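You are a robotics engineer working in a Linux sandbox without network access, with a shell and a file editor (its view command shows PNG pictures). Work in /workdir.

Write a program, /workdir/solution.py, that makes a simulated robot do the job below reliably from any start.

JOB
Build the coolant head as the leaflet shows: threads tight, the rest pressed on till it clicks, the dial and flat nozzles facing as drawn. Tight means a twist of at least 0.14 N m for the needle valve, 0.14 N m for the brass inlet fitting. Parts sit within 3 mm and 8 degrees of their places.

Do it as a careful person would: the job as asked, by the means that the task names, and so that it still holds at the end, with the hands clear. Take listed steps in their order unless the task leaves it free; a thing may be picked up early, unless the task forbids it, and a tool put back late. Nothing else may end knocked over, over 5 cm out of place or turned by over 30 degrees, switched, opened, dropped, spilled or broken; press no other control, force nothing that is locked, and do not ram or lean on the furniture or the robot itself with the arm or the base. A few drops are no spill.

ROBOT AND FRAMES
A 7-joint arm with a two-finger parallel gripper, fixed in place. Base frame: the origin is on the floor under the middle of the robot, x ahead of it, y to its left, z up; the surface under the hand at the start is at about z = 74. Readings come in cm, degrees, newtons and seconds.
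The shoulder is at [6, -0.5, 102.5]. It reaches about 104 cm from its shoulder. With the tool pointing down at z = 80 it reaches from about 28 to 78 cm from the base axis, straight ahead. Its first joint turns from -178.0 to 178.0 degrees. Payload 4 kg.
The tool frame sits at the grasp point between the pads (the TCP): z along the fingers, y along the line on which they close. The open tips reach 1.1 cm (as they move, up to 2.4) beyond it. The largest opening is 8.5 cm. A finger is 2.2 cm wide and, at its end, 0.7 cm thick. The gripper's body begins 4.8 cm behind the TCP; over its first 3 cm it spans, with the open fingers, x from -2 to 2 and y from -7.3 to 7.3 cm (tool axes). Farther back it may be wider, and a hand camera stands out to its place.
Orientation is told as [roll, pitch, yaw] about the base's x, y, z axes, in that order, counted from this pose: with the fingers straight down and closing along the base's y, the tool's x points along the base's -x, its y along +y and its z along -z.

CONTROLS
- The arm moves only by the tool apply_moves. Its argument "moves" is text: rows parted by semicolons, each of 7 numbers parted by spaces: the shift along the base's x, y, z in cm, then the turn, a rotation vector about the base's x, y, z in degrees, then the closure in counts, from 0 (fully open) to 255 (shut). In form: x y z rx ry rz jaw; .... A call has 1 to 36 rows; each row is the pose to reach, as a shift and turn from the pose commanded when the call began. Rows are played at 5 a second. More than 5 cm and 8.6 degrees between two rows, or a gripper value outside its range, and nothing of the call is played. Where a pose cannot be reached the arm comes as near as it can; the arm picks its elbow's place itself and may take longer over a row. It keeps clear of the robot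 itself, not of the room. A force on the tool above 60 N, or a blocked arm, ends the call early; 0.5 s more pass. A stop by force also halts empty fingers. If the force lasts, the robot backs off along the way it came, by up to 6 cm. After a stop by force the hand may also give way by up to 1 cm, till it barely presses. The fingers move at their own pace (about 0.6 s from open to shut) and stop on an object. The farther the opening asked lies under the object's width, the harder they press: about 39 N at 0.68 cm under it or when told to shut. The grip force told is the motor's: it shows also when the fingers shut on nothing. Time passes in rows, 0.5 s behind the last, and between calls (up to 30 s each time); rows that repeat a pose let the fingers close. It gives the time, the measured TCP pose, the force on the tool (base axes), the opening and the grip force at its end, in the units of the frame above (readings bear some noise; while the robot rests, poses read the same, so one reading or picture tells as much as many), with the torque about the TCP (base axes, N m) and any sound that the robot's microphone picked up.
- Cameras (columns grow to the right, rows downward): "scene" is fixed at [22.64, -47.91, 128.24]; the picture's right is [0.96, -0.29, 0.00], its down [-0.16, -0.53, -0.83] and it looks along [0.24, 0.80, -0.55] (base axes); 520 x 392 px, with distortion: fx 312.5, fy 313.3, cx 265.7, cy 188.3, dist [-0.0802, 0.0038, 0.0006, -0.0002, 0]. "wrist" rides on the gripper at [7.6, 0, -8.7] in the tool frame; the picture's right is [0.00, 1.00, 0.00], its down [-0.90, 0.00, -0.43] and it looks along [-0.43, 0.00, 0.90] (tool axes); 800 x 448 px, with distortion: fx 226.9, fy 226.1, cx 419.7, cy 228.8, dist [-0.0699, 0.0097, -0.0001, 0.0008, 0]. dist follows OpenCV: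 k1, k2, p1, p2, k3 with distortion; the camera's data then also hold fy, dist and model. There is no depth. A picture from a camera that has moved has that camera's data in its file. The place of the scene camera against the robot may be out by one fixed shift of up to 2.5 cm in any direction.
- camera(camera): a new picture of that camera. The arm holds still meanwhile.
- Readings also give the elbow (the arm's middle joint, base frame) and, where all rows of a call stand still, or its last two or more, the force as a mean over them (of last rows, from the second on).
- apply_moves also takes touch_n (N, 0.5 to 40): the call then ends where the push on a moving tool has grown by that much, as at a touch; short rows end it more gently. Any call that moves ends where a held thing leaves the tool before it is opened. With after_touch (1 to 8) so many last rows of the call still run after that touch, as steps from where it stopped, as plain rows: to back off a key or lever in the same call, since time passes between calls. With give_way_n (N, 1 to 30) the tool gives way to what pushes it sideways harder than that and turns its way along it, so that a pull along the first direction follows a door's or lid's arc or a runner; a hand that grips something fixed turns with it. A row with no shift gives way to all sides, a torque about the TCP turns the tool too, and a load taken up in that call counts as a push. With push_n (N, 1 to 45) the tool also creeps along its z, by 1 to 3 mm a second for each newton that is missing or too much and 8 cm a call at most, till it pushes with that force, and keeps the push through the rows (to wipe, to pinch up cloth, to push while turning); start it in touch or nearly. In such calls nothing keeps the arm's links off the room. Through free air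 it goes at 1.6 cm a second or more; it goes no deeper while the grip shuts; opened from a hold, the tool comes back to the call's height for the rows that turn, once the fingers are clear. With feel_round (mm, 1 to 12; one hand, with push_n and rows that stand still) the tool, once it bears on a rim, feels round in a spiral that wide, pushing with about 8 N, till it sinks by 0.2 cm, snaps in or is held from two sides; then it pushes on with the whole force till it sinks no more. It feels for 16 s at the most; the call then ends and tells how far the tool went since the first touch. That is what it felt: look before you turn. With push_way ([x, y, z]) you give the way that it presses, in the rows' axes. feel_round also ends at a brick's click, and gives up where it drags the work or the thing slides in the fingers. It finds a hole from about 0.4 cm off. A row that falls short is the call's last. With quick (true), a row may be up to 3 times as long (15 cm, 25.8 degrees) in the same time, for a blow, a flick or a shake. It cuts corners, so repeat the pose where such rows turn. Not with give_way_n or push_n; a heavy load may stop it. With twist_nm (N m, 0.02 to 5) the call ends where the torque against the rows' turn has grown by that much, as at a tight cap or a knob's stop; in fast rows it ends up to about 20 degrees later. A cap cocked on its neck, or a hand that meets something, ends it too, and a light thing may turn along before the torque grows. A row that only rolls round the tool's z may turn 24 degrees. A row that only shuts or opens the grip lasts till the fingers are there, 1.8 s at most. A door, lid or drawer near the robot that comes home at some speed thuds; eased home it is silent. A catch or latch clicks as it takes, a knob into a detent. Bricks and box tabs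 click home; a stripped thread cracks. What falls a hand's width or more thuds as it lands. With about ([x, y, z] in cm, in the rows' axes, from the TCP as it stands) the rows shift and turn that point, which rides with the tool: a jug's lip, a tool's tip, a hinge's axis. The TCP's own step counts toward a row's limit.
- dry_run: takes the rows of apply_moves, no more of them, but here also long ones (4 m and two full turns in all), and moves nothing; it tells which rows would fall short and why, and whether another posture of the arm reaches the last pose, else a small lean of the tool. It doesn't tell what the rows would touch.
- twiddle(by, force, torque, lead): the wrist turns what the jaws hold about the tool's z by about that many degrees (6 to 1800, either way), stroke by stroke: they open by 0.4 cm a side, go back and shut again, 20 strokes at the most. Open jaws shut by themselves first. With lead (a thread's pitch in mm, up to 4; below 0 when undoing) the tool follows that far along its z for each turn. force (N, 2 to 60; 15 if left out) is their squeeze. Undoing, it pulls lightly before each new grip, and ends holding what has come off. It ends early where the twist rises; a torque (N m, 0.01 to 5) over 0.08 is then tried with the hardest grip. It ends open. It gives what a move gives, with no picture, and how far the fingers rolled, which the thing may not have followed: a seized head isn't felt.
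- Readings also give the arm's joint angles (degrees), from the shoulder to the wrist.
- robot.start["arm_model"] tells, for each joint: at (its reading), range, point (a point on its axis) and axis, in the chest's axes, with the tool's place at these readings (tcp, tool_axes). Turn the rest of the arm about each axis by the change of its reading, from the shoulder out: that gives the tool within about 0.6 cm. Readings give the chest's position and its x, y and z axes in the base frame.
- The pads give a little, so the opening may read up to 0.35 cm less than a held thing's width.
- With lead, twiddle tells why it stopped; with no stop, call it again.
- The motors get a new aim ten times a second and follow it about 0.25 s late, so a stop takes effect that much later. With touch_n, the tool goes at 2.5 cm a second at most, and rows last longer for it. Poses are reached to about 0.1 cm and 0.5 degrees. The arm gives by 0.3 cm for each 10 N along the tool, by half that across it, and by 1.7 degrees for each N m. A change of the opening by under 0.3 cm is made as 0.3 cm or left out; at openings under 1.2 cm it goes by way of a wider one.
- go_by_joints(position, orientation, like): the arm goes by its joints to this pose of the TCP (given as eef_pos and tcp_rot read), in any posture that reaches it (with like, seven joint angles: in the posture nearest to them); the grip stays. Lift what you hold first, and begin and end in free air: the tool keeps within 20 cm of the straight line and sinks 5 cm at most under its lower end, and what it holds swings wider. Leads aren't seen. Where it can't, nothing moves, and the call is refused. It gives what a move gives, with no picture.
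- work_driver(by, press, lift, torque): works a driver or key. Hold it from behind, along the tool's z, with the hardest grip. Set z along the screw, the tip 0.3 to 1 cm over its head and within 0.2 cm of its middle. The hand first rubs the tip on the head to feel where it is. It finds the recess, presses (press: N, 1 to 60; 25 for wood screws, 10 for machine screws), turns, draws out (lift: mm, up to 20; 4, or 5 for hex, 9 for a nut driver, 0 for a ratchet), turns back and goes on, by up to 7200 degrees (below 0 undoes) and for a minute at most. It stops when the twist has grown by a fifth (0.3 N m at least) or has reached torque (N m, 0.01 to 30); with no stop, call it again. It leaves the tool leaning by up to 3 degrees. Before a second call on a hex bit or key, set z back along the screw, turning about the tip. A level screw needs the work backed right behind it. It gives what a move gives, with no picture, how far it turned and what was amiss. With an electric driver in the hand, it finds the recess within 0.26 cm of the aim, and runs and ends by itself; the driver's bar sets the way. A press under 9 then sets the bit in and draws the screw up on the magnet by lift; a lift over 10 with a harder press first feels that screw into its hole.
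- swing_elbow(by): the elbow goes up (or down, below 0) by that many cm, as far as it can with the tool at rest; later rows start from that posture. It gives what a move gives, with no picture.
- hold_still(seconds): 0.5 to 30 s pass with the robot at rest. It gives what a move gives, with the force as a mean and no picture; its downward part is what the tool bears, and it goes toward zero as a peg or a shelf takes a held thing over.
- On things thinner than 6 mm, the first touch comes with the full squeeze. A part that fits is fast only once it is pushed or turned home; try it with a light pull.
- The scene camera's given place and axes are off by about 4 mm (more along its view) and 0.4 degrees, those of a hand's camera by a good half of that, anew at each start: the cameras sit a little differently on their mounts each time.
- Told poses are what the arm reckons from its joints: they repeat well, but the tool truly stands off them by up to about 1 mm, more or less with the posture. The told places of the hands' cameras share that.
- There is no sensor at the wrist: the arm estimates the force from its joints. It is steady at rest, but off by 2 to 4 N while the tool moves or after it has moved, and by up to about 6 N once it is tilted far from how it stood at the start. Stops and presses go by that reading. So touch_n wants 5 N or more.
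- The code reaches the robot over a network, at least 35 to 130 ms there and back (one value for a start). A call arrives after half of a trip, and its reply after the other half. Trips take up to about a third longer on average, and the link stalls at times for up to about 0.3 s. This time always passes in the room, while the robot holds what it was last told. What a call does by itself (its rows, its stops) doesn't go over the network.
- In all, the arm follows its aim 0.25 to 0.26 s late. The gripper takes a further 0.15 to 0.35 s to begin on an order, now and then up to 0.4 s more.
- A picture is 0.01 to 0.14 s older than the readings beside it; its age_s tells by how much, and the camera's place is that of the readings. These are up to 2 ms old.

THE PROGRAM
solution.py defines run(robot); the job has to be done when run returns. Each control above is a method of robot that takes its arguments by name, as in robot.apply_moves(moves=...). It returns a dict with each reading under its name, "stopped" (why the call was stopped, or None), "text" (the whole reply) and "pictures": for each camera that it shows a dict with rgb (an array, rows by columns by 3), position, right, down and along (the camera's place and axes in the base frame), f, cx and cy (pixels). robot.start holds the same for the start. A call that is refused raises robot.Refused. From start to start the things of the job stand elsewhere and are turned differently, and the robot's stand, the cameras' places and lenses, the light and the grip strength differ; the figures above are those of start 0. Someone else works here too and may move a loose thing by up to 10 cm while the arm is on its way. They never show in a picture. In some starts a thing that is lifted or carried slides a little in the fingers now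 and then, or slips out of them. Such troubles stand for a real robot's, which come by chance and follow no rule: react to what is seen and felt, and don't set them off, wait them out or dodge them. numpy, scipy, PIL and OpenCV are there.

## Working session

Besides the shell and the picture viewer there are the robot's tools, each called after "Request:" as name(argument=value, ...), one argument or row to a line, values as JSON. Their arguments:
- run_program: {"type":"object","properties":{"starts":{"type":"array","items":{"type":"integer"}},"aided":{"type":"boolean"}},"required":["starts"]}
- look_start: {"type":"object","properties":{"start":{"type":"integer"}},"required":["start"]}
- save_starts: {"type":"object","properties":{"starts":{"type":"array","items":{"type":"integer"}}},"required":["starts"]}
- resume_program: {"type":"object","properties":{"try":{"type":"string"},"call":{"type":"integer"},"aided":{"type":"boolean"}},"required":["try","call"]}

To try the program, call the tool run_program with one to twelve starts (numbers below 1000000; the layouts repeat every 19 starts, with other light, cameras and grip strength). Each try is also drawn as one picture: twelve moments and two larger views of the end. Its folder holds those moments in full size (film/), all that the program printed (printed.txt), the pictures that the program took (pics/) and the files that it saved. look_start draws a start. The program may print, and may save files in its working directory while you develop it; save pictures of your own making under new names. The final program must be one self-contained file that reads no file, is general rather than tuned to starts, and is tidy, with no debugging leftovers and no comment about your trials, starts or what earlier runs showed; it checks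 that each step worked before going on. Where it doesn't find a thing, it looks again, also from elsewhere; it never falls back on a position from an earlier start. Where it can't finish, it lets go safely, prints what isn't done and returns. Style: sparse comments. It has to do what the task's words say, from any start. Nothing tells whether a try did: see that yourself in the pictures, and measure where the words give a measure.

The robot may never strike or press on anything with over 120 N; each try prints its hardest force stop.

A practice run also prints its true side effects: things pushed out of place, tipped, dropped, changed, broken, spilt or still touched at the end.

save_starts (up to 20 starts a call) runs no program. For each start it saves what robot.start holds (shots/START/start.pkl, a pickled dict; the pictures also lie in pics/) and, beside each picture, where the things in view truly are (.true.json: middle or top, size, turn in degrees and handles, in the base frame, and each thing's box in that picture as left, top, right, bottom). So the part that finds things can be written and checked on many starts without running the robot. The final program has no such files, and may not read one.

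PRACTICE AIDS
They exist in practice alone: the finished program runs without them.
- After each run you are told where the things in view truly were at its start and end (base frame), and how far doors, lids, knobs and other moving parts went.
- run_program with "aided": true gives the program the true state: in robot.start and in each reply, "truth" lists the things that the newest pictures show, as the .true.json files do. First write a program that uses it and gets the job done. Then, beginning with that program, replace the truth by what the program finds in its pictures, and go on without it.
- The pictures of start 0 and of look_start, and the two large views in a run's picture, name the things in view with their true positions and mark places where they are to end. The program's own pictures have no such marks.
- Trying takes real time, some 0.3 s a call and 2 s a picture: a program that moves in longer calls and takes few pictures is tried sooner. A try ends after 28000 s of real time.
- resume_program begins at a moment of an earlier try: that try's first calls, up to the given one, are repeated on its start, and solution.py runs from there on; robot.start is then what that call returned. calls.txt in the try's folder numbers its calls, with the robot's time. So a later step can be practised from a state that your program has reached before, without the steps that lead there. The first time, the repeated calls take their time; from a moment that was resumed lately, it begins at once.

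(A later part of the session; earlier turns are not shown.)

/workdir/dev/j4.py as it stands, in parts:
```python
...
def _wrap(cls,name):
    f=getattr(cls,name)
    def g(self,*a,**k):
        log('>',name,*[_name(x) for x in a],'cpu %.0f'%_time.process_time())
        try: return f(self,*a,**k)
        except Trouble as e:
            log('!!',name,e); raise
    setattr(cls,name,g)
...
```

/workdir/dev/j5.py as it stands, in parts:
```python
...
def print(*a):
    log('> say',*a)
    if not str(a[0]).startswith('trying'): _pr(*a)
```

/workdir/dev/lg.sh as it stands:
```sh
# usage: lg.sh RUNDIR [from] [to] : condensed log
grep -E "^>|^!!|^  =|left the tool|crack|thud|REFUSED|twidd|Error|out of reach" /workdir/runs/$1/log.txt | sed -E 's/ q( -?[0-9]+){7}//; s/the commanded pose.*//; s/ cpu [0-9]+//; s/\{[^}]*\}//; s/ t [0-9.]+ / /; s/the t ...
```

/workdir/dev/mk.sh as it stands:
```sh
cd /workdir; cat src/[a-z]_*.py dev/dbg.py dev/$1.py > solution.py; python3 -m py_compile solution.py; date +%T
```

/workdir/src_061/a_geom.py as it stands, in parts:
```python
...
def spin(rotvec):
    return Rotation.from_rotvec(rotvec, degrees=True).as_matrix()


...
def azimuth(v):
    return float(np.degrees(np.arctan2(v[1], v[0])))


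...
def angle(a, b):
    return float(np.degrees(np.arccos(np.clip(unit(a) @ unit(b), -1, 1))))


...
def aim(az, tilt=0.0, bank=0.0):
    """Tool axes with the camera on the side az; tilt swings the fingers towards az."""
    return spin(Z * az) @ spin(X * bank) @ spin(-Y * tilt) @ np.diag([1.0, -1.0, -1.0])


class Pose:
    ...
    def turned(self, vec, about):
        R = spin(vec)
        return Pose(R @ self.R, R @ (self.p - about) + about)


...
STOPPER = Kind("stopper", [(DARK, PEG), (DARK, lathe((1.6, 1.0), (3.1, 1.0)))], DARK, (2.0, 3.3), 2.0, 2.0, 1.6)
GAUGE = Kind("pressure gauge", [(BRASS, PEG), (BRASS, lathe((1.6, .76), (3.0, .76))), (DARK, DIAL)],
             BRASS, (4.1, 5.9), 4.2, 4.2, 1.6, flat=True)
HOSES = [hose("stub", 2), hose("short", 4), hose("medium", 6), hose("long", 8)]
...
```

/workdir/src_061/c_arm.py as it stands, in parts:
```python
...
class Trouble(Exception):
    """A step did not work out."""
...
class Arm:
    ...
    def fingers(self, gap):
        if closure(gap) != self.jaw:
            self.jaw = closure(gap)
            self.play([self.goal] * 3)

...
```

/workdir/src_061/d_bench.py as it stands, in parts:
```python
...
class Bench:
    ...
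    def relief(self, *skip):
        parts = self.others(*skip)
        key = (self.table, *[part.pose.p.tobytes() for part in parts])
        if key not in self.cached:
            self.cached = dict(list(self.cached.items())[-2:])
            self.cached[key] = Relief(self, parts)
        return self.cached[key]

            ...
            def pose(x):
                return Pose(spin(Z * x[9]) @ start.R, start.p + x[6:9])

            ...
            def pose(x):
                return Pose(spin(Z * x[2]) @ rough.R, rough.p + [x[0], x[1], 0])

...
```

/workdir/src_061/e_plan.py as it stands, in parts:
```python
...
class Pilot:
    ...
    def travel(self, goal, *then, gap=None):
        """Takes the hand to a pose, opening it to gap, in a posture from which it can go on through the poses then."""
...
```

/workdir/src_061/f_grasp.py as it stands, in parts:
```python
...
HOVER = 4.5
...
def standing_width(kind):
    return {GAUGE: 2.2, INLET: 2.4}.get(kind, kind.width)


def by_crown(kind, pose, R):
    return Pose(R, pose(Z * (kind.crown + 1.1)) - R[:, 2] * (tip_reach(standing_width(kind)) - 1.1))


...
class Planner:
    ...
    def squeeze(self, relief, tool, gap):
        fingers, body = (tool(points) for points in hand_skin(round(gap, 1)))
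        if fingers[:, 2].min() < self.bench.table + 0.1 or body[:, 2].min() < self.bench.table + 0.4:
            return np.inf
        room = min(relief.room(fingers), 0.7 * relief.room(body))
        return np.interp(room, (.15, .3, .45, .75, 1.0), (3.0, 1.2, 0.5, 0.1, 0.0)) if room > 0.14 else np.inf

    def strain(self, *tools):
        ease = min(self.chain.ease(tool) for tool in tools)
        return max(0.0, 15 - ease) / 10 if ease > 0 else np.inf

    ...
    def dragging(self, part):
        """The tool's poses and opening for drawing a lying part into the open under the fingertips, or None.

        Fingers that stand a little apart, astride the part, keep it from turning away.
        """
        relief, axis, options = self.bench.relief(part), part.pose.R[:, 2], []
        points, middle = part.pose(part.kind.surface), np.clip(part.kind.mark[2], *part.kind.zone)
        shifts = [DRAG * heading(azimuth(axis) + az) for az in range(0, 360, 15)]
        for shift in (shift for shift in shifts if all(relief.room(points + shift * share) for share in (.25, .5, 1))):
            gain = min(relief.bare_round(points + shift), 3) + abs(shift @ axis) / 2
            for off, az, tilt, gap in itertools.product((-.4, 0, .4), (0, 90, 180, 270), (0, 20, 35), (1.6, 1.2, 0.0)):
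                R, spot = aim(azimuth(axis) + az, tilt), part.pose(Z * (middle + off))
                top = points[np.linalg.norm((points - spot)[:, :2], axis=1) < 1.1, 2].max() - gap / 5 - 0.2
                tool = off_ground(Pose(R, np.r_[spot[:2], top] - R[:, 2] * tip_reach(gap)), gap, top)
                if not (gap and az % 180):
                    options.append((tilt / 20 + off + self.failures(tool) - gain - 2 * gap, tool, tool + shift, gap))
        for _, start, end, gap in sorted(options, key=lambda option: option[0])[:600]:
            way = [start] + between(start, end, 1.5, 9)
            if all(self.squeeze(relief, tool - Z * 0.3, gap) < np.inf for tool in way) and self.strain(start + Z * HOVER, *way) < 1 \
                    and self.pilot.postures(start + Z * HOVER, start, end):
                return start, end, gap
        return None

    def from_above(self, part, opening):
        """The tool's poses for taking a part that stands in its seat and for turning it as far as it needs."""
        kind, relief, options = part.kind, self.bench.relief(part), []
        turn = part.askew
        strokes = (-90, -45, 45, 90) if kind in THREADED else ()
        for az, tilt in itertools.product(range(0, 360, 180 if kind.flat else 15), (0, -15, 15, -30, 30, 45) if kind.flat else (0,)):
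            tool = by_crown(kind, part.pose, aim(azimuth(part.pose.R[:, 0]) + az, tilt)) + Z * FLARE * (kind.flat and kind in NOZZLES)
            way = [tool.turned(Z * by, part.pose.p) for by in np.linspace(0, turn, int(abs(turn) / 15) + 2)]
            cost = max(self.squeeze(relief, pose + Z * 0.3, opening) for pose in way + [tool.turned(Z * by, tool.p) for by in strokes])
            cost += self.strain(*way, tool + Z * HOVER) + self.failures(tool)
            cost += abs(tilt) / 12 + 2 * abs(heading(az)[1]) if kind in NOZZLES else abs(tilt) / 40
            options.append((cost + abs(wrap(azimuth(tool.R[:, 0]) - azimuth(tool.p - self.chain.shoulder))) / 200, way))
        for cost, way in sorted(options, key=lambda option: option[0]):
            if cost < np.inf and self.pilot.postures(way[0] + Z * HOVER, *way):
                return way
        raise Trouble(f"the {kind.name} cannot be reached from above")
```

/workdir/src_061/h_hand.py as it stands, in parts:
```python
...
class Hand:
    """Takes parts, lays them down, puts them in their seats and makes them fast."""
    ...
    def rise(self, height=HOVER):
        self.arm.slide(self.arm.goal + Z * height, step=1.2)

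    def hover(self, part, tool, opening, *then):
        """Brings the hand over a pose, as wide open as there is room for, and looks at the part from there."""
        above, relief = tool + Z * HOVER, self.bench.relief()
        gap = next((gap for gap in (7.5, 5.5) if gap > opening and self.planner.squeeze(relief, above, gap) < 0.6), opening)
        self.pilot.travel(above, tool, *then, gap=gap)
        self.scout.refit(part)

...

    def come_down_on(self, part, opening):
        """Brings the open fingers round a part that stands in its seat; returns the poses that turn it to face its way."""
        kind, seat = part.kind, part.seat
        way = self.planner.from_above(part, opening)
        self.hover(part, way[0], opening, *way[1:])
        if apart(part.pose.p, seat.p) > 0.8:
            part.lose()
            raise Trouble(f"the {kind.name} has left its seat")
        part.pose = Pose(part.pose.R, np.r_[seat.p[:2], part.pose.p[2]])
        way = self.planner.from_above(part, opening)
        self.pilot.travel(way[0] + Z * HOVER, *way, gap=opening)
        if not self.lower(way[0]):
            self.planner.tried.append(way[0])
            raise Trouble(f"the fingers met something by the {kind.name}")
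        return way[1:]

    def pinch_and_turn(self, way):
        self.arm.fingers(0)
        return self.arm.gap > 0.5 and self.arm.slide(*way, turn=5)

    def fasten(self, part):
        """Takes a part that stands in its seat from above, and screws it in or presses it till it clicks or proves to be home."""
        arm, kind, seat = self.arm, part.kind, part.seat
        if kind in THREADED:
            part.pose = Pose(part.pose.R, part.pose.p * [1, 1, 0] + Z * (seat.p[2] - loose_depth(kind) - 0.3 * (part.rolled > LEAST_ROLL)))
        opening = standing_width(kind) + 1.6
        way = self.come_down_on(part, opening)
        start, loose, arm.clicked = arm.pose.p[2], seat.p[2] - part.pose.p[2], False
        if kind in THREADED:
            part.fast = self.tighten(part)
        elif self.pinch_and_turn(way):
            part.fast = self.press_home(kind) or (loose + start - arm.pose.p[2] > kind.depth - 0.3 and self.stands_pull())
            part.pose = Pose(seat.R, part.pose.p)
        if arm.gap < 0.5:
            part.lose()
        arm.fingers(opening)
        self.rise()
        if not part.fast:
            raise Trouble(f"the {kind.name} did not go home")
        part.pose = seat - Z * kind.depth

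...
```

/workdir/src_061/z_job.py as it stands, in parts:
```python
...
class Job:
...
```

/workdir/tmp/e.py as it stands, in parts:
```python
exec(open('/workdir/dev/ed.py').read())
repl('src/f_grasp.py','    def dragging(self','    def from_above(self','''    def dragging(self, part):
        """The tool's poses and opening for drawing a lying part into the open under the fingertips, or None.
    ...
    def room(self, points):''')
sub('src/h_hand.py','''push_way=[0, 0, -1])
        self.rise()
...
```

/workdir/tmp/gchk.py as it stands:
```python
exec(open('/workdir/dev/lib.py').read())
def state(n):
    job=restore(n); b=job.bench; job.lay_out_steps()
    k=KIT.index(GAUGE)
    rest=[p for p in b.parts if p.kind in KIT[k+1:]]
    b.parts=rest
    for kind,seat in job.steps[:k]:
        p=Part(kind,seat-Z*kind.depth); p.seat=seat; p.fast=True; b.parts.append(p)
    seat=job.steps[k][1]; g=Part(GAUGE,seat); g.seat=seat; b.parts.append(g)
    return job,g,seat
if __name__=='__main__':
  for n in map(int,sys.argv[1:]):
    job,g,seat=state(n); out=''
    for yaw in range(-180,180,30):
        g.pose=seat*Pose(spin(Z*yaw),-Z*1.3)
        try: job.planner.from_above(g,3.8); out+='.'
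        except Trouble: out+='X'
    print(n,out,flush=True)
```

```bash
cd /workdir; cat > tmp/g3.py <<'E'
exec(open('/workdir/tmp/gchk.py').read().split("if __name__")[0])
job,g,seat=state(23); pl=job.planner; relief=job.bench.relief(g)
print([(p.kind.name,p.pose.p) for p in job.bench.parts if p.kind in HOSES], seat.p, azimuth(seat.R[:,0]))
g.pose=seat*Pose(spin(Z*0),-Z*1.3)
for op in (3.8,3.0,5.6):
  for tilt in (0,-15,15,-30,30,45,-45):
    out=''
    for az in range(-180,180,10):
        tool=by_crown(GAUGE,g.pose,aim(azimuth(seat.R[:,0])+az,tilt))
        s=pl.squeeze(relief,tool+Z*.3,op)
        out+='X' if s==np.inf else 'r' if pl.strain(tool)==np.inf else '.'
    print(op,'%3d'%tilt,out)
E
python tmp/g3.py; sed -n '/^def hand_pieces/,/^def hand_skin/p' src/*.py; sed -n '/^class Kind/,/^def ways_to_lie/p' src/a_geom.py | head -120
```

```text
[('medium hose', array([ 62.72, -19.31,  74.71])), ('long hose', array([64.81, -9.94, 74.71])), ('short hose', array([65.86, -5.26, 74.71])), ('stub hose', array([ 44.2 , -11.05,  74.91]))] [58.72 -8.55 77.41] 90.0539063633903
3.8   0 XX.............XXXXX.............XXX
3.8 -15 XXXXXXXXXXXXXXXXXX................XX
3.8  15 ................XXXXXXXXXXXXXXXXXXXX
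3.8 -30 XXXXXXXXXXXXXXXXX..................X
3.8  30 .................XXXXXXXXXXXXXXXXXX.
3.8  45 ..................XXXXXXXXXXXXXXXXX.
3.8 -45 XXXXXXXXXXXXXXXXX...................
3.0   0 XX.............XXXXX.............XXX
3.0 -15 XXXXXXXXXXXXXXXXXX................XX
3.0  15 ................XXXXXXXXXXXXXXXXXXXX
3.0 -30 XXXXXXXXXXXXXXXXX...................
3.0  30 ..................XXXXXXXXXXXXXXXXX.
3.0  45 ..................XXXXXXXXXXXXXXXX..
3.0 -45 XXXXXXXXXXXXXXXX....................
5.6   0 XX.............XXXXX.............XXX
5.6 -15 XXXXXXXXXXXXXXXXXXX...............XX
5.6  15 X...............XXXXXXXXXXXXXXXXXXXX
5.6 -30 XXXXXXXXXXXXXXXXXX.................X
5.6  30 .................XXXXXXXXXXXXXXXXXXX
5.6  45 ..................XXXXXXXXXXXXXXXXXX
5.6 -45 XXXXXXXXXXXXXXXXXX..................
def hand_pieces(gap):
    """The gripper as slabs in the tool frame: the fingers' ends, then their links and the palm, then the rest."""
    h, t = gap / 2, tip_reach(gap)
    knuckle = 6.25 + 0.12 * gap
    finger = [slab((-1.1, 1.1, h, h + .72, t), (-1.1, 1.1, h, h + .72, t - 3.75)),
              slab((-.8, .8, h + .5, h + 1.15, t - 1.0), (-1.0, 1.0, h + .3, h + 1.3, t - 3.9)),
              slab((-1.2, 1.2, h + .3, h + 1.3, t - 3.6), (-1.4, 1.4, h + .2, h + 3.1, t - 4.6)),
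              slab((-1.4, 1.4, h + .2, h + 3.1, t - 4.6), (-1.5, 1.5, h + .2, h + 3.3, t - 5.6)),
              slab((-1.4, 1.4, h + 2.0, h + 3.1, t - 5.0), (-1.5, 1.5, knuckle - 2, knuckle, -6.5)),
              slab((-1.5, 1.5, knuckle - 3, knuckle, -6.5), (-1.5, 1.5, 2.0, knuckle, -8.6)),
              slab((-2.0, 2.0, h + .2, h + 1.3, t - 4.0), (-2.0, 2.0, .7, 2.0, -7.7))]
    return [v * [1, side, 1] for v in finger for side in (1, -1)] + [
        slab((-2.0, 2.0, -2.2, 2.2, -5.35), (-3.7, 3.7, -4.0, 4.0, -9.0)),
        slab((-3.8, 3.8, -3.8, 3.8, -9.0), (-3.8, 3.8, -3.8, 3.8, -21.0)),
        slab((-5.4, -3.0, -1.6, 1.6, -7.7), (-5.4, -3.0, -1.6, 1.6, -11.5)),
        slab((6.2, 9.0, -1.4, 1.4, -8.1), (3.5, 10.2, -1.4, 1.4, -12.5)),
        slab((3.0, 8.3, -4.6, 4.6, -13.6), (3.0, 8.3, -4.6, 4.6, -16.8)),
        slab((-4.0, 4.0, -4.0, 4.0, -21.0), (-4.8, 4.8, -4.8, 4.8, -35.0))]


@functools.lru_cache(maxsize=None)
def hand_skin(gap):
class Kind:
    """A part as convex pieces; z runs up its axis from the end that goes in, x is its wide way.

    Lying on the bench its axis dips by lean, and it is gripped over the stretch zone, where it is width wide.
    Standing, it is gripped from crown upwards. It is home when depth deep in its seat.
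    """

    def __init__(self, name, pieces, colour, zone, width, crown, depth, lean=0.0, flat=False):
        self.name, self.pieces, self.colour, self.crown = name, pieces, colour, crown
        self.zone, self.width, self.depth, self.lean, self.flat = zone, width, depth, lean, flat
        self.points = np.vstack([v for _, v in pieces])
        self.length = self.points[:, 2].max()
        self.middle, self.can_stand = Z * self.length / 2, self.length < 8
        self.colours = sorted({c for c, _ in pieces})
        self.mark = Z * np.mean([v[:, 2].mean() for c, v in pieces if c == colour])

    def turn_needed(self, yaw):
        """The turn that makes it face as drawn when it stands at this yaw in its seat."""
        return self.flat * (wrap(-2 * yaw) / 2 if self in NOZZLES else wrap(-yaw))

    def surface(self):
        edges = np.vstack([v[ConvexHull(v).simplices[:, pair]] for _, v in self.pieces for pair in ([0, 1], [1, 2], [0, 2])])
        points = np.linspace(edges[:, 0], edges[:, 1], 20).reshape(-1, 3)
        return points[np.unique(np.round(points / 0.2), axis=0, return_index=True)[1]]


def hose(size, balls):
    pieces = [(ORANGE, PEG), (ORANGE, lathe((1.6, 1.0), (3.0, 1.0)))]
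    for z in 3.0 + 1.45 * np.arange(balls):
        pieces.append((BLUE, lathe((z, .75), (z + .3, 1.03), (z + .6, 1.03), (z + 1.0, .85), (z + 1.4, .55))))
    top = 3.0 + 1.45 * balls
    pieces.append((BLUE, lathe((top - .1, .75), (top + .05, .75))))
    pieces.append((BLUE, lathe((top, .55), (top + .8, .55), (top + .9, .47))))
    return Kind(f"{size} hose", pieces, BLUE, (top - 2.55, top - 0.9), 2.0, top - 2.8, 1.6)


def nozzle(style, pieces, lean, flat=False):
    socket = (ORANGE, lathe((0, 1.03), (1.3, 1.03)))
    return Kind(f"{style} nozzle", [socket] + pieces, ORANGE, (-1.0, 1.3), 2.06, 0.0, 0.9, lean, flat)


def flare(half):
    return [(ORANGE, np.vstack([ring(1.0, 1.3), box((-half, half), (-.22, .22), (3.8,))]))]


PEG = lathe((0, .45), (.12, .55), (1.6, .55))
THREAD = (BRASS, lathe((0, .42), (.12, .53), (1.2, .53)))
DIAL = lathe((-1.1, 2.1), (1.1, 2.1))[:, [0, 2, 1]] + 5.0 * Z
VALVE = Kind("needle valve", [THREAD, (BRASS, lathe((1.2, .85), (1.95, .85))), (BRASS, lathe((1.95, .35), (2.6, .35))),
                              (RED, lathe((2.55, 1.3), (4.2, 1.3)))], RED, (2.55, 4.2), 2.6, 2.6, 1.2, -14.0)
INLET = Kind("inlet fitting", [THREAD, (BRASS, lathe((1.2, 1.3), (2.4, 1.3))),
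                               (BRASS, lathe((2.4, .68), (5.05, .68), (5.2, .6)))], BRASS, (3.4, 5.1), 1.45, 1.65, 1.2)
STOPPER = Kind("stopper", [(DARK, PEG), (DARK, lathe((1.6, 1.0), (3.1, 1.0)))], DARK, (2.0, 3.3), 2.0, 2.0, 1.6)
GAUGE = Kind("pressure gauge", [(BRASS, PEG), (BRASS, lathe((1.6, .76), (3.0, .76))), (DARK, DIAL)],
             BRASS, (4.1, 5.9), 4.2, 4.2, 1.6, flat=True)
HOSES = [hose("stub", 2), hose("short", 4), hose("medium", 6), hose("long", 8)]
NOZZLES = [nozzle("needle", [(ORANGE, lathe((1.3, 1.03), (2.2, .3))), (PALE, lathe((2.2, .14), (5.2, .14)))], 12.0),
           nozzle("round", [(ORANGE, lathe((1.3, 1.03), (3.3, .38)))], 16.0),
           nozzle("flat", flare(1.25), 16.0, True),
           nozzle("fan", flare(2.4), 16.0, True)]
KIT = [VALVE] * 4 + [INLET, STOPPER, GAUGE] + HOSES + NOZZLES


def resting(kind, x, y, az, lean, ground, roll=0.0):
    """Pose of a part on the ground, its mark at x, y and its axis towards az, dipping by lean."""
    R = spin(Z * az) @ spin(Y * lean) @ np.array([[0.0, 0, 1], [1, 0, 0], [0, 1, 0]]) @ spin(Z * roll)
    return dropped(kind, Pose(R, np.array([x, y, 0.0]) - R @ kind.mark), ground)


def lies(pose):
    return abs(pose.R[2, 2]) < 0.75


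def dropped(kind, pose, ground):
    return pose + Z * (ground - pose(kind.points)[:, 2].min())


def ways_to_lie(kind):
```

```bash
cd /workdir; sh dev/lg.sh 061_start155 | grep -v "= route" | sed -n '/take needle nozzle/,/FAILED/p' | head -50; cat dev/j5.py | tail -50; sed -n '/^class Arm/,$p' src/c_arm.py
```

```text
> take needle nozzle G(r0.0 c1.5 t45 w2.1 o4.5 sq1)
 = refit 47 needle nozzle like 0.98 sight 0.87 moved [-0.04 -0.04 0. ] turn 0.3 
> DROP needle nozzle [63.85 18.06 89.71] gap 0.0
!! insert DROP needle nozzle
> say trying again: DROP needle nozzle
 = letgo end [-0.02 -0.03 4.45]
> find_again needle nozzle 
> make_room needle nozzle
> say trying again: the needle nozzle cannot be gripped
> find_again needle nozzle 
> make_room needle nozzle
> take needle nozzle G(r7.1 c0.1 t20 w2.3 o4.7 sq0)
!! take there is no clear way for the hand
> say trying again: there is no clear way for the hand
> make_room needle nozzle
> take needle nozzle G(r8.5 c0.1 t20 w2.0 o3.6 sq0)
!! take there is no clear way for the hand
> say trying again: there is no clear way for the hand
> make_room needle nozzle
> take needle nozzle G(r8.6 c0.1 t20 w2.3 o4.7 sq0)
!! take there is no clear way for the hand
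> say trying again: there is no clear way for the hand
> make_room needle nozzle
> say trying again: the needle nozzle cannot be gripped
> find_again needle nozzle 
> make_room needle nozzle
> say trying again: the needle nozzle cannot be gripped
> find_again needle nozzle 
> make_room needle nozzle
> take needle nozzle G(r6.1 c0.1 t20 w2.1 o2.8 sq0)
 = refit 48 needle nozzle like 0.82 sight 0.84 moved [-0.01 0.29 0. ] turn 15.5 propped
!! take the needle nozzle cannot be gripped
> say trying again: the needle nozzle cannot be gripped
> make_room needle nozzle
> say trying again: the needle nozzle cannot be gripped
> find_again needle nozzle 
> make_room needle nozzle
> take needle nozzle G(r10.6 c0.1 t20 w2.3 o3.4 sq0)
!! take there is no clear way for the hand
> say trying again: there is no clear way for the hand
> make_room needle nozzle
> take needle nozzle G(r12.1 c0.1 t20 w2.3 o3.4 sq0)
!! take there is no clear way for the hand
> say trying again: there is no clear way for the hand
> FAILED the needle nozzle could not be fitted
    except Exception: log(_tb.format_exc()); print(_tb.format_exc()[-600:])
def _route(name):
    f=getattr(Pilot,name)
    def g(self,ups,downs):
        t=_time.process_time(); r=f(self,ups,downs)
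        if any(p.held for p in self.bench.parts):
            q=np.array([ups[0][1]]+(r[1] if r else [downs[0][1]])); z=self.chain.forward(q)[0][:,2]
            log('  = route',name,'ok' if r else 'NO','dq',np.degrees(q[-1]-q[0]).round().astype(int),'z',*z.round().astype(int),'ends',*([round(w[-1].p[2]) for w in (r[0],r[2][::-1]) if w] if r else []),'%.1fs'%(_time.process_time()-t))
            if name=='low_route' and (not r or z.max()>max(z[0],z[-1])+14):
                import pickle,gzip; W=lambda ws:[([(p.R,p.p) for p in w],q) for w,q in ws]; c=dict(self.chain.__dict__); c['tool']=(c['tool'].R,c['tool'].p)
                pickle.dump(dict(chain=c,layers=self.relief.layers[:1],table=self.bench.table,outline=self.outline,ups=W(ups),downs=W(downs)),gzip.open('route%d.pkl'%len(_LOG),'wb',1))
        return r
    setattr(Pilot,name,g)
_route('route'); _route('low_route')
_J={}; _plan={}; _busy=[False]
_ji=Job.__init__
def _j(self,robot):
    _ji(self,robot); _J['job']=self; _J['rng']=np.random.default_rng(int(abs(self.arm.pose.p[0]*1000+self.arm.pose.p[1]*77)))
Job.__init__=_j
def _maybe(arm):
    job=_J['job']; part=job.hand.part
    if _busy[0] or not part or not _J.get('armed'): return
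    _J['k']-=1
    if _J['k']<=0:
        _J['armed']=False; _busy[0]=True
        at=(arm.pose*part.held)(part.kind.middle)
        arm.fingers(min(8.5,breadth(part.kind,part.held)+1.0)); arm.fingers(0); _busy[0]=False
        log('> DROP',part.kind.name,at,'gap',arm.gap); raise Trouble('DROP '+part.kind.name)
def _hook(name):
    f=getattr(Arm,name)
    def g(self,*a,**k):
        r=f(self,*a,**k)
        if name=='jump' or 'touch_n' in k or len(a[0])>4: _maybe(self)
        return r
    setattr(Arm,name,g)
_hook('jump'); _hook('play')
_cmp=Job.complete; _seen=set(); _bad=[]
def _c(self,kind,seat):
    if id(seat) in _seen and any(s is seat for s in _bad): return
    if id(seat) not in _seen: _seen.add(id(seat)); _J.update(armed=True,k=int(_J['rng'].integers(2,10)))
    try: _cmp(self,kind,seat)
    except Trouble as e:
        log('> FAILED',e); print('FAILED',e); _bad.append(seat)
        if self.hand.part: self.attempt(self.hand.lay_down)
    _J['armed']=False
Job.complete=_c
_pr=print
def print(*a):
    log('> say',*a)
    if not str(a[0]).startswith('trying'): _pr(*a)
class Arm:
    """The robot's calls; pose is where the tool is measured to be, goal where it is told to be."""

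    def __init__(self, robot):
        self.robot, self.eye, self.clicked, self.pops = robot, Eye(), False, []
        self.note(robot.start)
        self.jaw, self.goal = 0, self.pose
        self.chain = Chain(robot.start, self.pose)

    def note(self, reply):
        R = Rotation.from_euler("xyz", reply["tcp_rot"], degrees=True).as_matrix() @ FINGERS_DOWN
        self.reply, self.pose, self.gap = reply, Pose(R, reply["eef_pos"]), reply["finger_gap"]
        self.joints, self.stopped = np.radians(reply["joint angles"]), reply.get("stopped")
        self.clicked |= bool(re.search("heard.*(snap|click)", reply["text"]))
        self.pops += [self.pose.p] * bool(re.search("heard.*pop", reply["text"]))

    def said(self, phrase):
        return phrase in self.reply["text"].lower()

    def near(self, pose, shift, turn):
        return np.linalg.norm(pose.p - self.pose.p) < shift and turn_between(pose.R, self.pose.R) < turn

    def play(self, poses, **options):
        """One call of rows; False if it stopped or fell short. A push leaves the aim beyond the tool, so it is reset."""
        rows = [np.r_[pose.p - self.goal.p, rotvec(pose.R @ self.goal.R.T)] for pose in poses]
        moves = "; ".join(" ".join(f"{v:.3f}" for v in row) + f" {self.jaw}" for row in rows)
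        self.note(self.robot.apply_moves(moves=moves, **options))
        done = not self.stopped and not self.said("out of reach")
        self.goal = poses[-1] if done else self.pose
        if done and "push_n" in options:
            self.jump(self.pose, self.joints)
        return done

    def slide(self, *way, step=2.0, turn=6.0, **options):
        rows = [row for a, b in zip((self.goal,) + way, way) for row in between(a, b, step, turn)]
        return all(self.play(rows[k:k + 20], **options) for k in range(0, len(rows), 20))

    def settle(self, pose):
        """In free air: takes out what is left between the commanded and the measured pose."""
        for _ in range(2):
            if not self.near(pose, 0.15, 0.8):
                self.goal = self.pose
                self.slide(pose)
        return self.near(pose, 0.3, 1.6)

    def jump(self, pose, posture):
        angles = Rotation.from_matrix(pose.R @ FINGERS_DOWN).as_euler("xyz", degrees=True)
        try:
            self.note(self.robot.go_by_joints(position=pose.p.tolist(), orientation=angles.tolist(),
                                              like=np.degrees(posture).tolist()))
        except self.robot.Refused:
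            self.stopped = None
            return False
        there = not self.stopped and self.near(pose, 0.6, 2.5)
        self.goal = pose if there else self.pose
        return there

    def swing(self, posture, stretch=45.0):
        """Goes straight by the joints, in stretches short enough for the robot not to pick a way of its own."""
        stops = np.linspace(self.joints, posture, int(np.degrees(np.abs(posture - self.joints).max()) / stretch) + 2)[1:]
        return all(self.jump(Pose(R, p), q) or (stretch > 10 and not self.stopped and self.swing(q, stretch / 3))
                   for q, p, R in zip(stops, *self.chain.forward(stops)[:2]))

    def fingers(self, gap):
        if closure(gap) != self.jaw:
            self.jaw = closure(gap)
            self.play([self.goal] * 3)

    def twiddle(self, **options):
        self.note(self.robot.twiddle(**options))
        self.goal, self.jaw = self.pose, closure(self.gap)
        return abs(self.reply.get("fingers rolled", 0.0))

    def look(self):
        return View(self.robot.camera(camera="wrist")["pictures"]["wrist"], self.eye, self.pose, self.gap)
```

```bash
cd /workdir; cat dev/ed.py; python - <<'E'
import re
def sub(f,a,b):
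    s=open(f).read(); assert s.count(a)==1,(f,a,s.count(a)); open(f,'w').write(s.replace(a,b))
f='src/f_grasp.py'
sub(f,'''    def from_above(self, part, opening):
        """The tool's poses for taking a part that stands in its seat and for turning it as far as it needs."""
        kind, relief, options = part.kind, self.bench.relief(part), []
        turn = part.askew
''','''    def from_above(self, part, opening, share=1.0, across=0):
        """The tool's poses for taking a part that stands in its seat and for a share of the turn it needs, or None."""
        kind, relief, options = part.kind, self.bench.relief(part), []
        turn = share * part.askew
''')
sub(f,"itertools.product(range(0, 360, 180 if kind.flat else 15), (0, -15, 15, -30, 30, 45) if kind.flat else (0,)):","itertools.product(range(across, 360, 180 if kind.flat else 15), (0, -15, 15, -30, 30, 45) if kind.flat else (0,)):")
sub(f,'''        raise Trouble(f"the {kind.name} cannot be reached from above")''','''        return None''')
f='src/h_hand.py'
sub(f,'''    def come_down_on(self, part, opening):
        """Brings the open fingers round a part that stands in its seat; returns the poses that turn it to face its way."""
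        kind, seat = part.kind, part.seat
        way = self.planner.from_above(part, opening)
        self.hover(part, way[0], opening, *way[1:])
''','''    def come_down_on(self, part, opening, *manner):
        """Brings the open fingers round a part that stands in its seat; returns the poses that turn it to face its way."""
        kind, seat = part.kind, part.seat

        def planned():
            way = self.planner.from_above(part, opening, *manner)
            if not way:
                raise Trouble(f"the {kind.name} cannot be reached from above")
            return way

        way = planned()
        self.hover(part, way[0], opening, *way[1:])
''')
sub(f,'''        way = self.planner.from_above(part, opening)
        self.pilot.travel(way[0] + Z * HOVER, *way, gap=opening)
''','''        way = planned()
        self.pilot.travel(way[0] + Z * HOVER, *way, gap=opening)
''')
sub(f,'''    def fasten(self, part):
''','''    def turn_partly(self, gauge):
        """Turns the gauge as far as there is room for, by its rim or its faces; False if there is room for none of it."""
        for share, (across, opening) in itertools.product((1.0, 0.75, 0.5, 0.25), ((90, 5.8), (0, 3.8))):
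            if self.planner.from_above(gauge, opening, share, across):
                if self.pinch_and_turn(self.come_down_on(gauge, opening, share, across)):
                    gauge.pose = gauge.pose.turned(Z * share * gauge.askew, gauge.pose.p)
                self.arm.fingers(opening)
                self.rise()
                return True
        return False

    def fasten(self, part):
''')
sub(f,'''        opening = standing_width(kind) + 1.6
        way = self.come_down_on(part, opening)
''','''        opening = standing_width(kind) + 1.6
        if kind is GAUGE and not self.planner.from_above(part, opening) and self.turn_partly(part):
            return
        way = self.come_down_on(part, opening)
''')
E
cat > tmp/g4.py <<'E'
exec(open('/workdir/tmp/gchk.py').read().split("if __name__")[0])
job,g,seat=state(23); pl=job.planner
for yaw in range(-180,180,15):
    g.pose=seat*Pose(spin(Z*yaw),-Z*1.3); out=[]
    for k in range(6):
        if pl.from_above(g,3.8): out.append('done'); break
        for share,(across,op) in itertools.product((1.0,.75,.5,.25),((90,5.8),(0,3.8))):
            w=pl.from_above(g,op,share,across)
            if w: out.append((share,across,round(angle(w[0].R[:,2],-Z)))); g.pose=g.pose.turned(Z*share*g.askew,g.pose.p); break
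        else: out.append('STUCK'); break
    print(yaw,out)
E
time python tmp/g4.py; cat dev/j4.py | tail -30
```

```text
def sub(f,a,b,n=1):
    f='/workdir/'+f; s=open(f).read(); assert s.count(a)>=1,(f,a); assert n==0 or s.count(a)==1,('many',f,a); open(f,'w').write(s.replace(a,b))
def repl(f,start,end,new):
    f='/workdir/'+f; s=open(f).read(); i=s.index(start); j=s.index(end,i+1) if end else len(s); open(f,'w').write(s[:i]+new+s[j:])
-180 [(0.5, 90, 30), 'done']
-165 [(0.75, 0, 30), (1.0, 90, 15), 'done']
-150 [(0.75, 0, 30), (1.0, 90, 15), 'done']
-135 [(0.75, 0, 30), (1.0, 90, 15), 'done']
-120 [(0.75, 0, 30), (1.0, 90, 15), 'done']
-105 [(0.75, 0, 30), (1.0, 90, 15), 'done']
-90 [(1.0, 90, 30), 'done']
-75 [(1.0, 90, 15), 'done']
-60 [(1.0, 90, 15), 'done']
-45 [(1.0, 90, 15), 'done']
-30 [(1.0, 90, 15), 'done']
-15 [(1.0, 90, 15), 'done']
0 ['done']
15 ['done']
30 ['done']
45 ['done']
60 ['done']
75 ['done']
90 ['done']
105 ['done']
120 ['done']
135 ['done']
150 ['done']
165 ['done']
            if name=='low_route' and (not r or z.max()>max(z[0],z[-1])+14):
                import pickle,gzip; W=lambda ws:[([(p.R,p.p) for p in w],q) for w,q in ws]; c=dict(self.chain.__dict__); c['tool']=(c['tool'].R,c['tool'].p)
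                pickle.dump(dict(chain=c,layers=self.relief.layers[:1],table=self.bench.table,outline=self.outline,ups=W(ups),downs=W(downs)),gzip.open('route%d.pkl'%len(_LOG),'wb',1))
        return r
    setattr(Pilot,name,g)
_route('route'); _route('low_route')
_si=Scout.stands_in
def _s(self,part,seat,views):
    _all.clear(); vs=self.bench.best_views(views,seat.p+Z,3); pose=seat-Z*loose_depth(part.kind); old=part.pose; part.pose=pose
    print('seat check',part.kind.name,len(views),['%.0f: %.2f'%(angle(v.cam.p-seat.p,Z),Match([self.patch(part,v,pose)],pose).likeness) for v in vs],'%.2f'%Match([self.patch(part,v,pose) for v in vs],pose).likeness,end=' ')
    part.pose=old; r=_si(self,part,seat,views); print(r); return r
Scout.stands_in=_s
_cmp=Job.complete; _ins=Hand.insert; _did=set()
def _in(self,seat):
    part=self.part; ph=Hand.press_home
    if part.kind in _did or part.kind not in (STOPPER,INLET): return _ins(self,seat)
    _did.add(part.kind); en=Hand.enter
    Hand.press_home=lambda self,kind: False
    Hand.enter=lambda self,seat,spiral: en(self,seat,spiral) or True
    try: _ins(self,seat)
    finally: Hand.press_home=ph; Hand.enter=en
    part.lose(); raise Trouble('TEST lost in seat')
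Hand.insert=_in
def _c(self,kind,seat):
    if kind in (INLET,STOPPER):
        self.loose(kind)[0].lose(); _cmp(self,kind,seat)
    elif kind is GAUGE: _cmp(self,kind,seat); raise Trouble('test over')
Job.complete=_c
Job.forestall=lambda self,part: None
Job.undone=lambda self: ['-']
real	0m4.683s
user	0m4.752s
sys	0m0.112s
```

```bash
cd /workdir; n=$(grep -n "^_route('route')" dev/j4.py | cut -d: -f1); head -$n dev/j4.py > dev/j6.py; cat >> dev/j6.py <<'E'
_wrap(Hand,'turn_partly')
_cmp=Job.complete; _fa=Hand.fasten; _done=[]
def _f(self,part):
    if part.kind is GAUGE and not _done:
        _done.append(1); seat=part.seat; yaw=(-134,-60,-170)[int(abs(self.bench.table*1000))%3]
        part.seat=seat*Pose(spin(Z*yaw),np.zeros(3))
        for _ in range(4):
            if abs(part.askew)>8: self.turn_partly(part)
        part.seat=seat; print('forced',yaw,'askew',part.askew)
    _fa(self,part)
Hand.fasten=_f
def _c(self,kind,seat):
    if kind in (STOPPER,GAUGE): _cmp(self,kind,seat)
    if kind is GAUGE: raise Trouble('test over')
Job.complete=_c
Job.forestall=lambda self,part: None
Job.undone=lambda self: ['-']
E
sh dev/mk.sh j6
```

```text
12:10:46
```

Request:
run_program(
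  starts=[156,137,118],
)

```text
start 156: the program ran to its end; ended at 446 s after 237 calls; force stops 0; side effects: none; picture: runs/062_start156/film.png
truly, at the start (base frame, cm): needle valve middle [46.7, 36.7, 75.1], turned 133.0 degrees; needle valve middle [47.0, 31.4, 75.1], turned 166.0 degrees; needle valve middle [59.2, 46.4, 75.1], turned -171.0 degrees; needle valve middle [48.6, 21.3, 75.1], turned 11.0 degrees; brass inlet fitting middle [72.4, 17.7, 75.2], turned 18.0 degrees; black stopper middle [66.9, 49.0, 75.0], turned -84.0 degrees; pressure gauge middle [63.6, -30.3, 75.1], turned -162.0 degrees; stub coolant hose middle [45.1, -14.4, 75.0], turned -77.0 degrees; short coolant hose middle [65.9, -5.4, 79.6], turned -102.0 degrees; medium coolant hose middle [62.8, -19.5, 81.1], turned -102.0 degrees; long coolant hose middle [64.8, -10.1, 82.5], turned -102.0 degrees; needle nozzle middle [53.8, -32.0, 74.7], turned 119.0 degrees; round nozzle middle [51.8, -42.8, 74.9], turned -166.0 degrees; flat nozzle middle [73.8, 7.3, 74.8], turned 103.0 degrees; fan nozzle middle [44.0, -32.5, 74.8], turned -156.0 degrees; hose block middle [64.8, -10.1, 75.2], turned -102.0 degrees
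truly, at the end (base frame, cm): needle valve middle [46.7, 36.7, 75.1], turned 133.0 degrees; needle valve middle [47.0, 31.4, 75.1], turned 166.0 degrees; needle valve middle [59.2, 46.4, 75.1], turned -171.0 degrees; needle valve middle [48.6, 21.3, 75.1], turned 11.0 degrees; brass inlet fitting middle [72.4, 17.7, 75.2], turned 18.0 degrees; black stopper middle [54.2, -8.5, 77.4], turned 123.0 degrees; pressure gauge middle [58.8, -8.5, 79.4], turned -90.0 degrees; stub coolant hose middle [45.1, -14.4, 75.0], turned -77.0 degrees; short coolant hose middle [65.9, -5.4, 79.6], turned -102.0 degrees; medium coolant hose middle [62.8, -19.5, 81.1], turned -102.0 degrees; long coolant hose middle [64.8, -10.1, 82.5], turned -102.0 degrees; needle nozzle middle [53.8, -32.0, 74.7], turned 119.0 degrees; round nozzle middle [51.8, -42.8, 74.9], turned -166.0 degrees; flat nozzle middle [73.8, 7.3, 74.8], turned 103.0 degrees; fan nozzle middle [44.0, -32.5, 74.8], turned -156.0 degrees; hose block middle [64.8, -10.1, 75.2], turned -102.0 degrees
forced -170 askew 170.0
giving up: test over
not done: -

start 137: the program ran to its end; ended at 433 s after 230 calls; force stops 0; side effects: none; picture: runs/062_start137/film.png
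truly, at the start (base frame, cm): needle valve middle [46.7, 36.7, 75.1], turned 133.0 degrees; needle valve middle [47.1, 31.4, 75.1], turned 166.0 degrees; needle valve middle [59.2, 46.4, 75.1], turned -171.0 degrees; needle valve middle [48.6, 21.3, 75.1], turned 11.0 degrees; brass inlet fitting middle [72.4, 17.7, 75.2], turned 18.0 degrees; black stopper middle [66.9, 49.0, 75.0], turned -84.0 degrees; pressure gauge middle [63.6, -30.3, 75.1], turned -162.0 degrees; stub coolant hose middle [45.1, -14.4, 75.0], turned -77.0 degrees; short coolant hose middle [65.9, -5.5, 79.6], turned -102.0 degrees; medium coolant hose middle [62.8, -19.5, 81.1], turned -102.0 degrees; long coolant hose middle [64.8, -10.1, 82.5], turned -102.0 degrees; needle nozzle middle [53.7, -32.0, 74.7], turned 119.0 degrees; round nozzle middle [51.8, -42.8, 74.9], turned -166.0 degrees; flat nozzle middle [73.8, 7.3, 74.8], turned 103.0 degrees; fan nozzle middle [44.0, -32.5, 74.8], turned -156.0 degrees; hose block middle [64.8, -10.1, 75.2], turned -102.0 degrees
truly, at the end (base frame, cm): needle valve middle [46.7, 36.7, 75.1], turned 133.0 degrees; needle valve middle [47.1, 31.4, 75.1], turned 166.0 degrees; needle valve middle [59.2, 46.4, 75.1], turned -171.0 degrees; needle valve middle [48.6, 21.3, 75.1], turned 11.0 degrees; brass inlet fitting middle [72.4, 17.7, 75.2], turned 18.0 degrees; black stopper middle [54.2, -8.5, 77.4], turned 146.0 degrees; pressure gauge middle [58.8, -8.5, 79.4], turned -90.0 degrees; stub coolant hose middle [45.1, -14.4, 75.0], turned -77.0 degrees; short coolant hose middle [65.9, -5.5, 79.6], turned -102.0 degrees; medium coolant hose middle [62.8, -19.5, 81.1], turned -102.0 degrees; long coolant hose middle [64.8, -10.1, 82.5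], turned -102.0 degrees; needle nozzle middle [53.7, -32.0, 74.7], turned 119.0 degrees; round nozzle middle [51.8, -42.8, 74.9], turned -166.0 degrees; flat nozzle middle [73.8, 7.3, 74.8], turned 103.0 degrees; fan nozzle middle [44.0, -32.5, 74.8], turned -156.0 degrees; hose block middle [64.8, -10.1, 75.2], turned -102.0 degrees
forced -134 askew 134.0
giving up: test over
not done: -

start 118: the program ran to its end; ended at 527 s after 292 calls; force stops 0; side effects: none; picture: runs/062_start118/film.png
truly, at the start (base frame, cm): needle valve middle [46.7, 36.7, 75.1], turned 133.0 degrees; needle valve middle [47.1, 31.4, 75.1], turned 166.0 degrees; needle valve middle [59.2, 46.4, 75.1], turned -171.0 degrees; needle valve middle [48.6, 21.3, 75.1], turned 11.0 degrees; brass inlet fitting middle [72.4, 17.7, 75.2], turned 18.0 degrees; black stopper middle [66.9, 49.0, 75.0], turned -84.0 degrees; pressure gauge middle [63.6, -30.3, 75.1], turned -162.0 degrees; stub coolant hose middle [45.1, -14.4, 75.0], turned -77.0 degrees; short coolant hose middle [65.9, -5.5, 79.6], turned -102.0 degrees; medium coolant hose middle [62.8, -19.5, 81.1], turned -102.0 degrees; long coolant hose middle [64.8, -10.1, 82.5], turned -102.0 degrees; needle nozzle middle [53.7, -32.0, 74.7], turned 119.0 degrees; round nozzle middle [51.8, -42.8, 74.9], turned -166.0 degrees; flat nozzle middle [73.8, 7.3, 74.8], turned 103.0 degrees; fan nozzle middle [44.0, -32.5, 74.8], turned -156.0 degrees; valve block middle [60.7, 35.9, 75.2], turned -101.0 degrees
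truly, at the end (base frame, cm): needle valve middle [46.7, 36.7, 75.1], turned 133.0 degrees; needle valve middle [47.1, 31.4, 75.1], turned 166.0 degrees; needle valve middle [59.2, 46.4, 75.1], turned -171.0 degrees; needle valve middle [48.6, 21.3, 75.1], turned 11.0 degrees; brass inlet fitting middle [72.4, 17.7, 75.2], turned 18.0 degrees; black stopper middle [54.2, -8.5, 77.4], turned 102.0 degrees; pressure gauge middle [58.8, -8.5, 79.4], turned -90.0 degrees; stub coolant hose middle [45.1, -14.4, 75.0], turned -77.0 degrees; short coolant hose middle [65.9, -5.5, 79.6], turned -102.0 degrees; medium coolant hose middle [62.8, -19.5, 81.1], turned -102.0 degrees; long coolant hose middle [64.8, -10.1, 82.5], turned -102.0 degrees; needle nozzle middle [53.7, -32.0, 74.7], turned 119.0 degrees; round nozzle middle [51.8, -42.8, 74.9], turned -166.0 degrees; flat nozzle middle [73.8, 7.3, 74.8], turned 103.0 degrees; fan nozzle middle [44.0, -32.5, 74.8], turned -156.0 degrees; hose block middle [64.8, -10.1, 75.2], turned -102.0 degrees
trying again: the stopper did not go into its seat
forced -170 askew 170.0
giving up: test over
not done: -
```

```bash
cd /workdir; for s in 156 137 118; do sh dev/lg.sh 062_start$s | grep -v "= route" | sed -n '/take stopper/,$p' | head -50; echo; done
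```

```text
> take stopper G(r0.1 c0.1 t20 w3.1 o5.5 sq0)
 = refit 0 stopper like 0.98 sight 0.99 moved [0.05 0.09 0. ] turn 0.8 
> lay_down
> take stopper G(r0.0 c1.2 t51 w2.0 o4.4 sq1)
 = refit 1 stopper like 0.98 sight 0.99 moved [-0.68 -0.37 0. ] turn 19.9 
 = inhand 2 stopper like 0.95 -> 0.99 (0.99) lat -0.03 ax -0.16 turn 1.0
 = letgo end [ 0.19 -0.1 -0.99]
> fasten stopper
 = refit 3 stopper like 0.79 sight 0.22 moved [ 0.39 -0.28 0. ] turn 0.6 
 = push 30 lat 0.02 rad 0.01 dz -0.13 CLICK Fz 0.4 
> take pressure gauge G(r0.0 c0.0 t0 w7.1 o8.5 sq0)
 = bright 1.0 0.25
 = refit 4 pressure gauge like 0.96 sight 1.00 moved [ 0.04 -0.12 0. ] turn 0.7 
> lay_down
> take pressure gauge G(r0.0 c1.9 t45 w4.2 o6.6 sq1)
 = bright -1.0 0.21
 = refit 5 pressure gauge like 0.98 sight 1.00 moved [-0.22 0.06 0. ] turn 0.5 
 = inhand 6 pressure gauge like 0.98 -> 0.98 (0.98) lat 0.02 ax 0.02 turn 0.1
 = letgo end [ 0.1 -0.03 -1.35]
 = bright 1 0.94
 = bright -1 0.19
> turn_partly pressure gauge
 = refit 7 pressure gauge like 0.86 sight 0.78 moved [ 0.28 -0.1 0. ] turn 19.6 
> fasten pressure gauge
> turn_partly pressure gauge
 = refit 8 pressure gauge like 0.91 sight 0.69 moved [ 0.09 -0.11 0. ] turn 20.4 
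> fasten pressure gauge
> turn_partly pressure gauge
 = refit 9 pressure gauge like 0.93 sight 0.78 moved [ 0.1 -0.12 0. ] turn 2.0 
> fasten pressure gauge
 = refit 10 pressure gauge like 0.88 sight 0.68 moved [ 0.04 -0.09 0. ] turn 2.6 
 = push 30 lat -0.07 rad -0.00 dz -0.16 CLICK Fz -0.1 

> take stopper G(r0.2 c0.1 t20 w3.1 o5.5 sq0)
 = refit 0 stopper like 0.95 sight 0.99 moved [-0.05 0.2 0. ] turn 3.2 
> lay_down
> take stopper G(r0.0 c1.2 t51 w2.0 o4.4 sq1)
 = refit 1 stopper like 0.95 sight 0.99 moved [-0.12 -0.29 0. ] turn 20.1 
 = inhand 2 stopper like 0.97 -> 0.98 (0.98) lat -0.05 ax 0.05 turn 0.7
 = letgo end [ 0.02 0.01 -0.91]
> fasten stopper
 = refit 3 stopper like 0.91 sight 0.22 moved [ 0.36 -0.25 0. ] turn 0.7 
 = push 30 lat -0.04 rad -0.08 dz -0.49 CLICK Fz 3.8 
> take pressure gauge G(r0.0 c0.0 t0 w7.1 o8.5 sq0)
 = bright 1.0 0.31
 = refit 4 pressure gauge like 0.96 sight 1.00 moved [-0.09 -0.05 0. ] turn 2.1 
> lay_down
> take pressure gauge G(r0.0 c1.9 t45 w4.2 o6.6 sq1)
 = bright -1.0 0.21
 = refit 5 pressure gauge like 0.98 sight 1.00 moved [-0.28 0.01 0. ] turn 2.5 
 = inhand 6 pressure gauge like 0.98 -> 0.98 (0.98) lat 0.04 ax 0.03 turn 0.2
 = letgo end [-0. 0.05 -1.27]
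 = bright 1 1.23
 = bright -1 0.18
> turn_partly pressure gauge
 = refit 7 pressure gauge like 0.92 sight 0.71 moved [ 0.12 -0. 0. ] turn 4.5 
> fasten pressure gauge
> turn_partly pressure gauge
 = refit 8 pressure gauge like 0.92 sight 0.71 moved [0.14 0. 0. ] turn 4.6 
> fasten pressure gauge
> turn_partly pressure gauge
 = refit 9 pressure gauge like 0.94 sight 0.77 moved [ 0.05 -0.13 0. ] turn 4.8 
> fasten pressure gauge
 = refit 10 pressure gauge like 0.89 sight 0.66 moved [-0.04 -0.14 0. ] turn 3.7 
 = push 30 lat -0.03 rad 0.00 dz -0.12 CLICK Fz 2.6 

> take stopper G(r0.1 c0.1 t20 w3.1 o5.5 sq0)
 = refit 0 stopper like 0.98 sight 0.99 moved [0.06 0.05 0. ] turn 0.5 
> lay_down
> take stopper G(r0.0 c1.3 t45 w2.0 o4.4 sq1)
 = refit 1 stopper like 0.98 sight 0.99 moved [0.42 0.27 0. ] turn 20.0 
 = inhand 2 stopper like 0.96 -> 0.98 (0.98) lat -0.02 ax -0.13 turn 0.3
 = push 10 feel lat -0.81 rad -0.64 dz -0.15 Fz 3.0 sunk 0.16
!! insert the stopper did not go into its seat
> lay_down
> take stopper G(r0.0 c1.3 t51 w2.0 o4.4 sq1)
 = refit 3 stopper like 0.98 sight 0.99 moved [-0.19 -0.24 -0. ] turn 0.3 
 = inhand 4 stopper like 0.96 -> 0.98 (0.98) lat -0.12 ax -0.07 turn 0.1
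 = letgo end [ 0.06 -0.19 -0.96]
> fasten stopper
 = refit 5 stopper like 0.89 sight 0.23 moved [ 0.38 -0.22 0. ] turn 0.0 
 = push 30 lat -0.04 rad -0.17 dz -0.78 CLICK Fz 1.8 
> take pressure gauge G(r0.0 c0.0 t0 w7.1 o8.5 sq0)
 = bright 1.0 0.24
 = refit 6 pressure gauge like 0.97 sight 1.00 moved [ 0.11 -0.18 0. ] turn 0.9 
> lay_down
> take pressure gauge G(r0.0 c1.9 t45 w4.2 o6.6 sq1)
 = bright -1.0 0.20
 = refit 7 pressure gauge like 0.99 sight 1.00 moved [-0.26 -0.08 0. ] turn 0.5 
 = inhand 8 pressure gauge like 0.97 -> 0.98 (0.98) lat -0.06 ax 0.01 turn 0.5
 = letgo end [ 0.01 0.01 -1.25]
 = bright 1 0.93
 = bright -1 0.16
> turn_partly pressure gauge
 = refit 9 pressure gauge like 0.84 sight 0.79 moved [ 0.48 -0.1 0. ] turn 23.5 
> fasten pressure gauge
> turn_partly pressure gauge
 = refit 10 pressure gauge like 0.92 sight 0.72 moved [ 0.17 -0.07 0. ] turn 23.3 
> fasten pressure gauge
> turn_partly pressure gauge
 = refit 11 pressure gauge like 0.91 sight 0.79 moved [ 0.13 -0.08 0. ] turn 2.0 
> fasten pressure gauge
 = refit 12 pressure gauge like 0.90 sight 0.69 moved [ 0.07 -0.12 0. ] turn 4.2 
 = push 30 lat -0.12 rad 0.07 dz -0.17 CLICK Fz 1.7 
```

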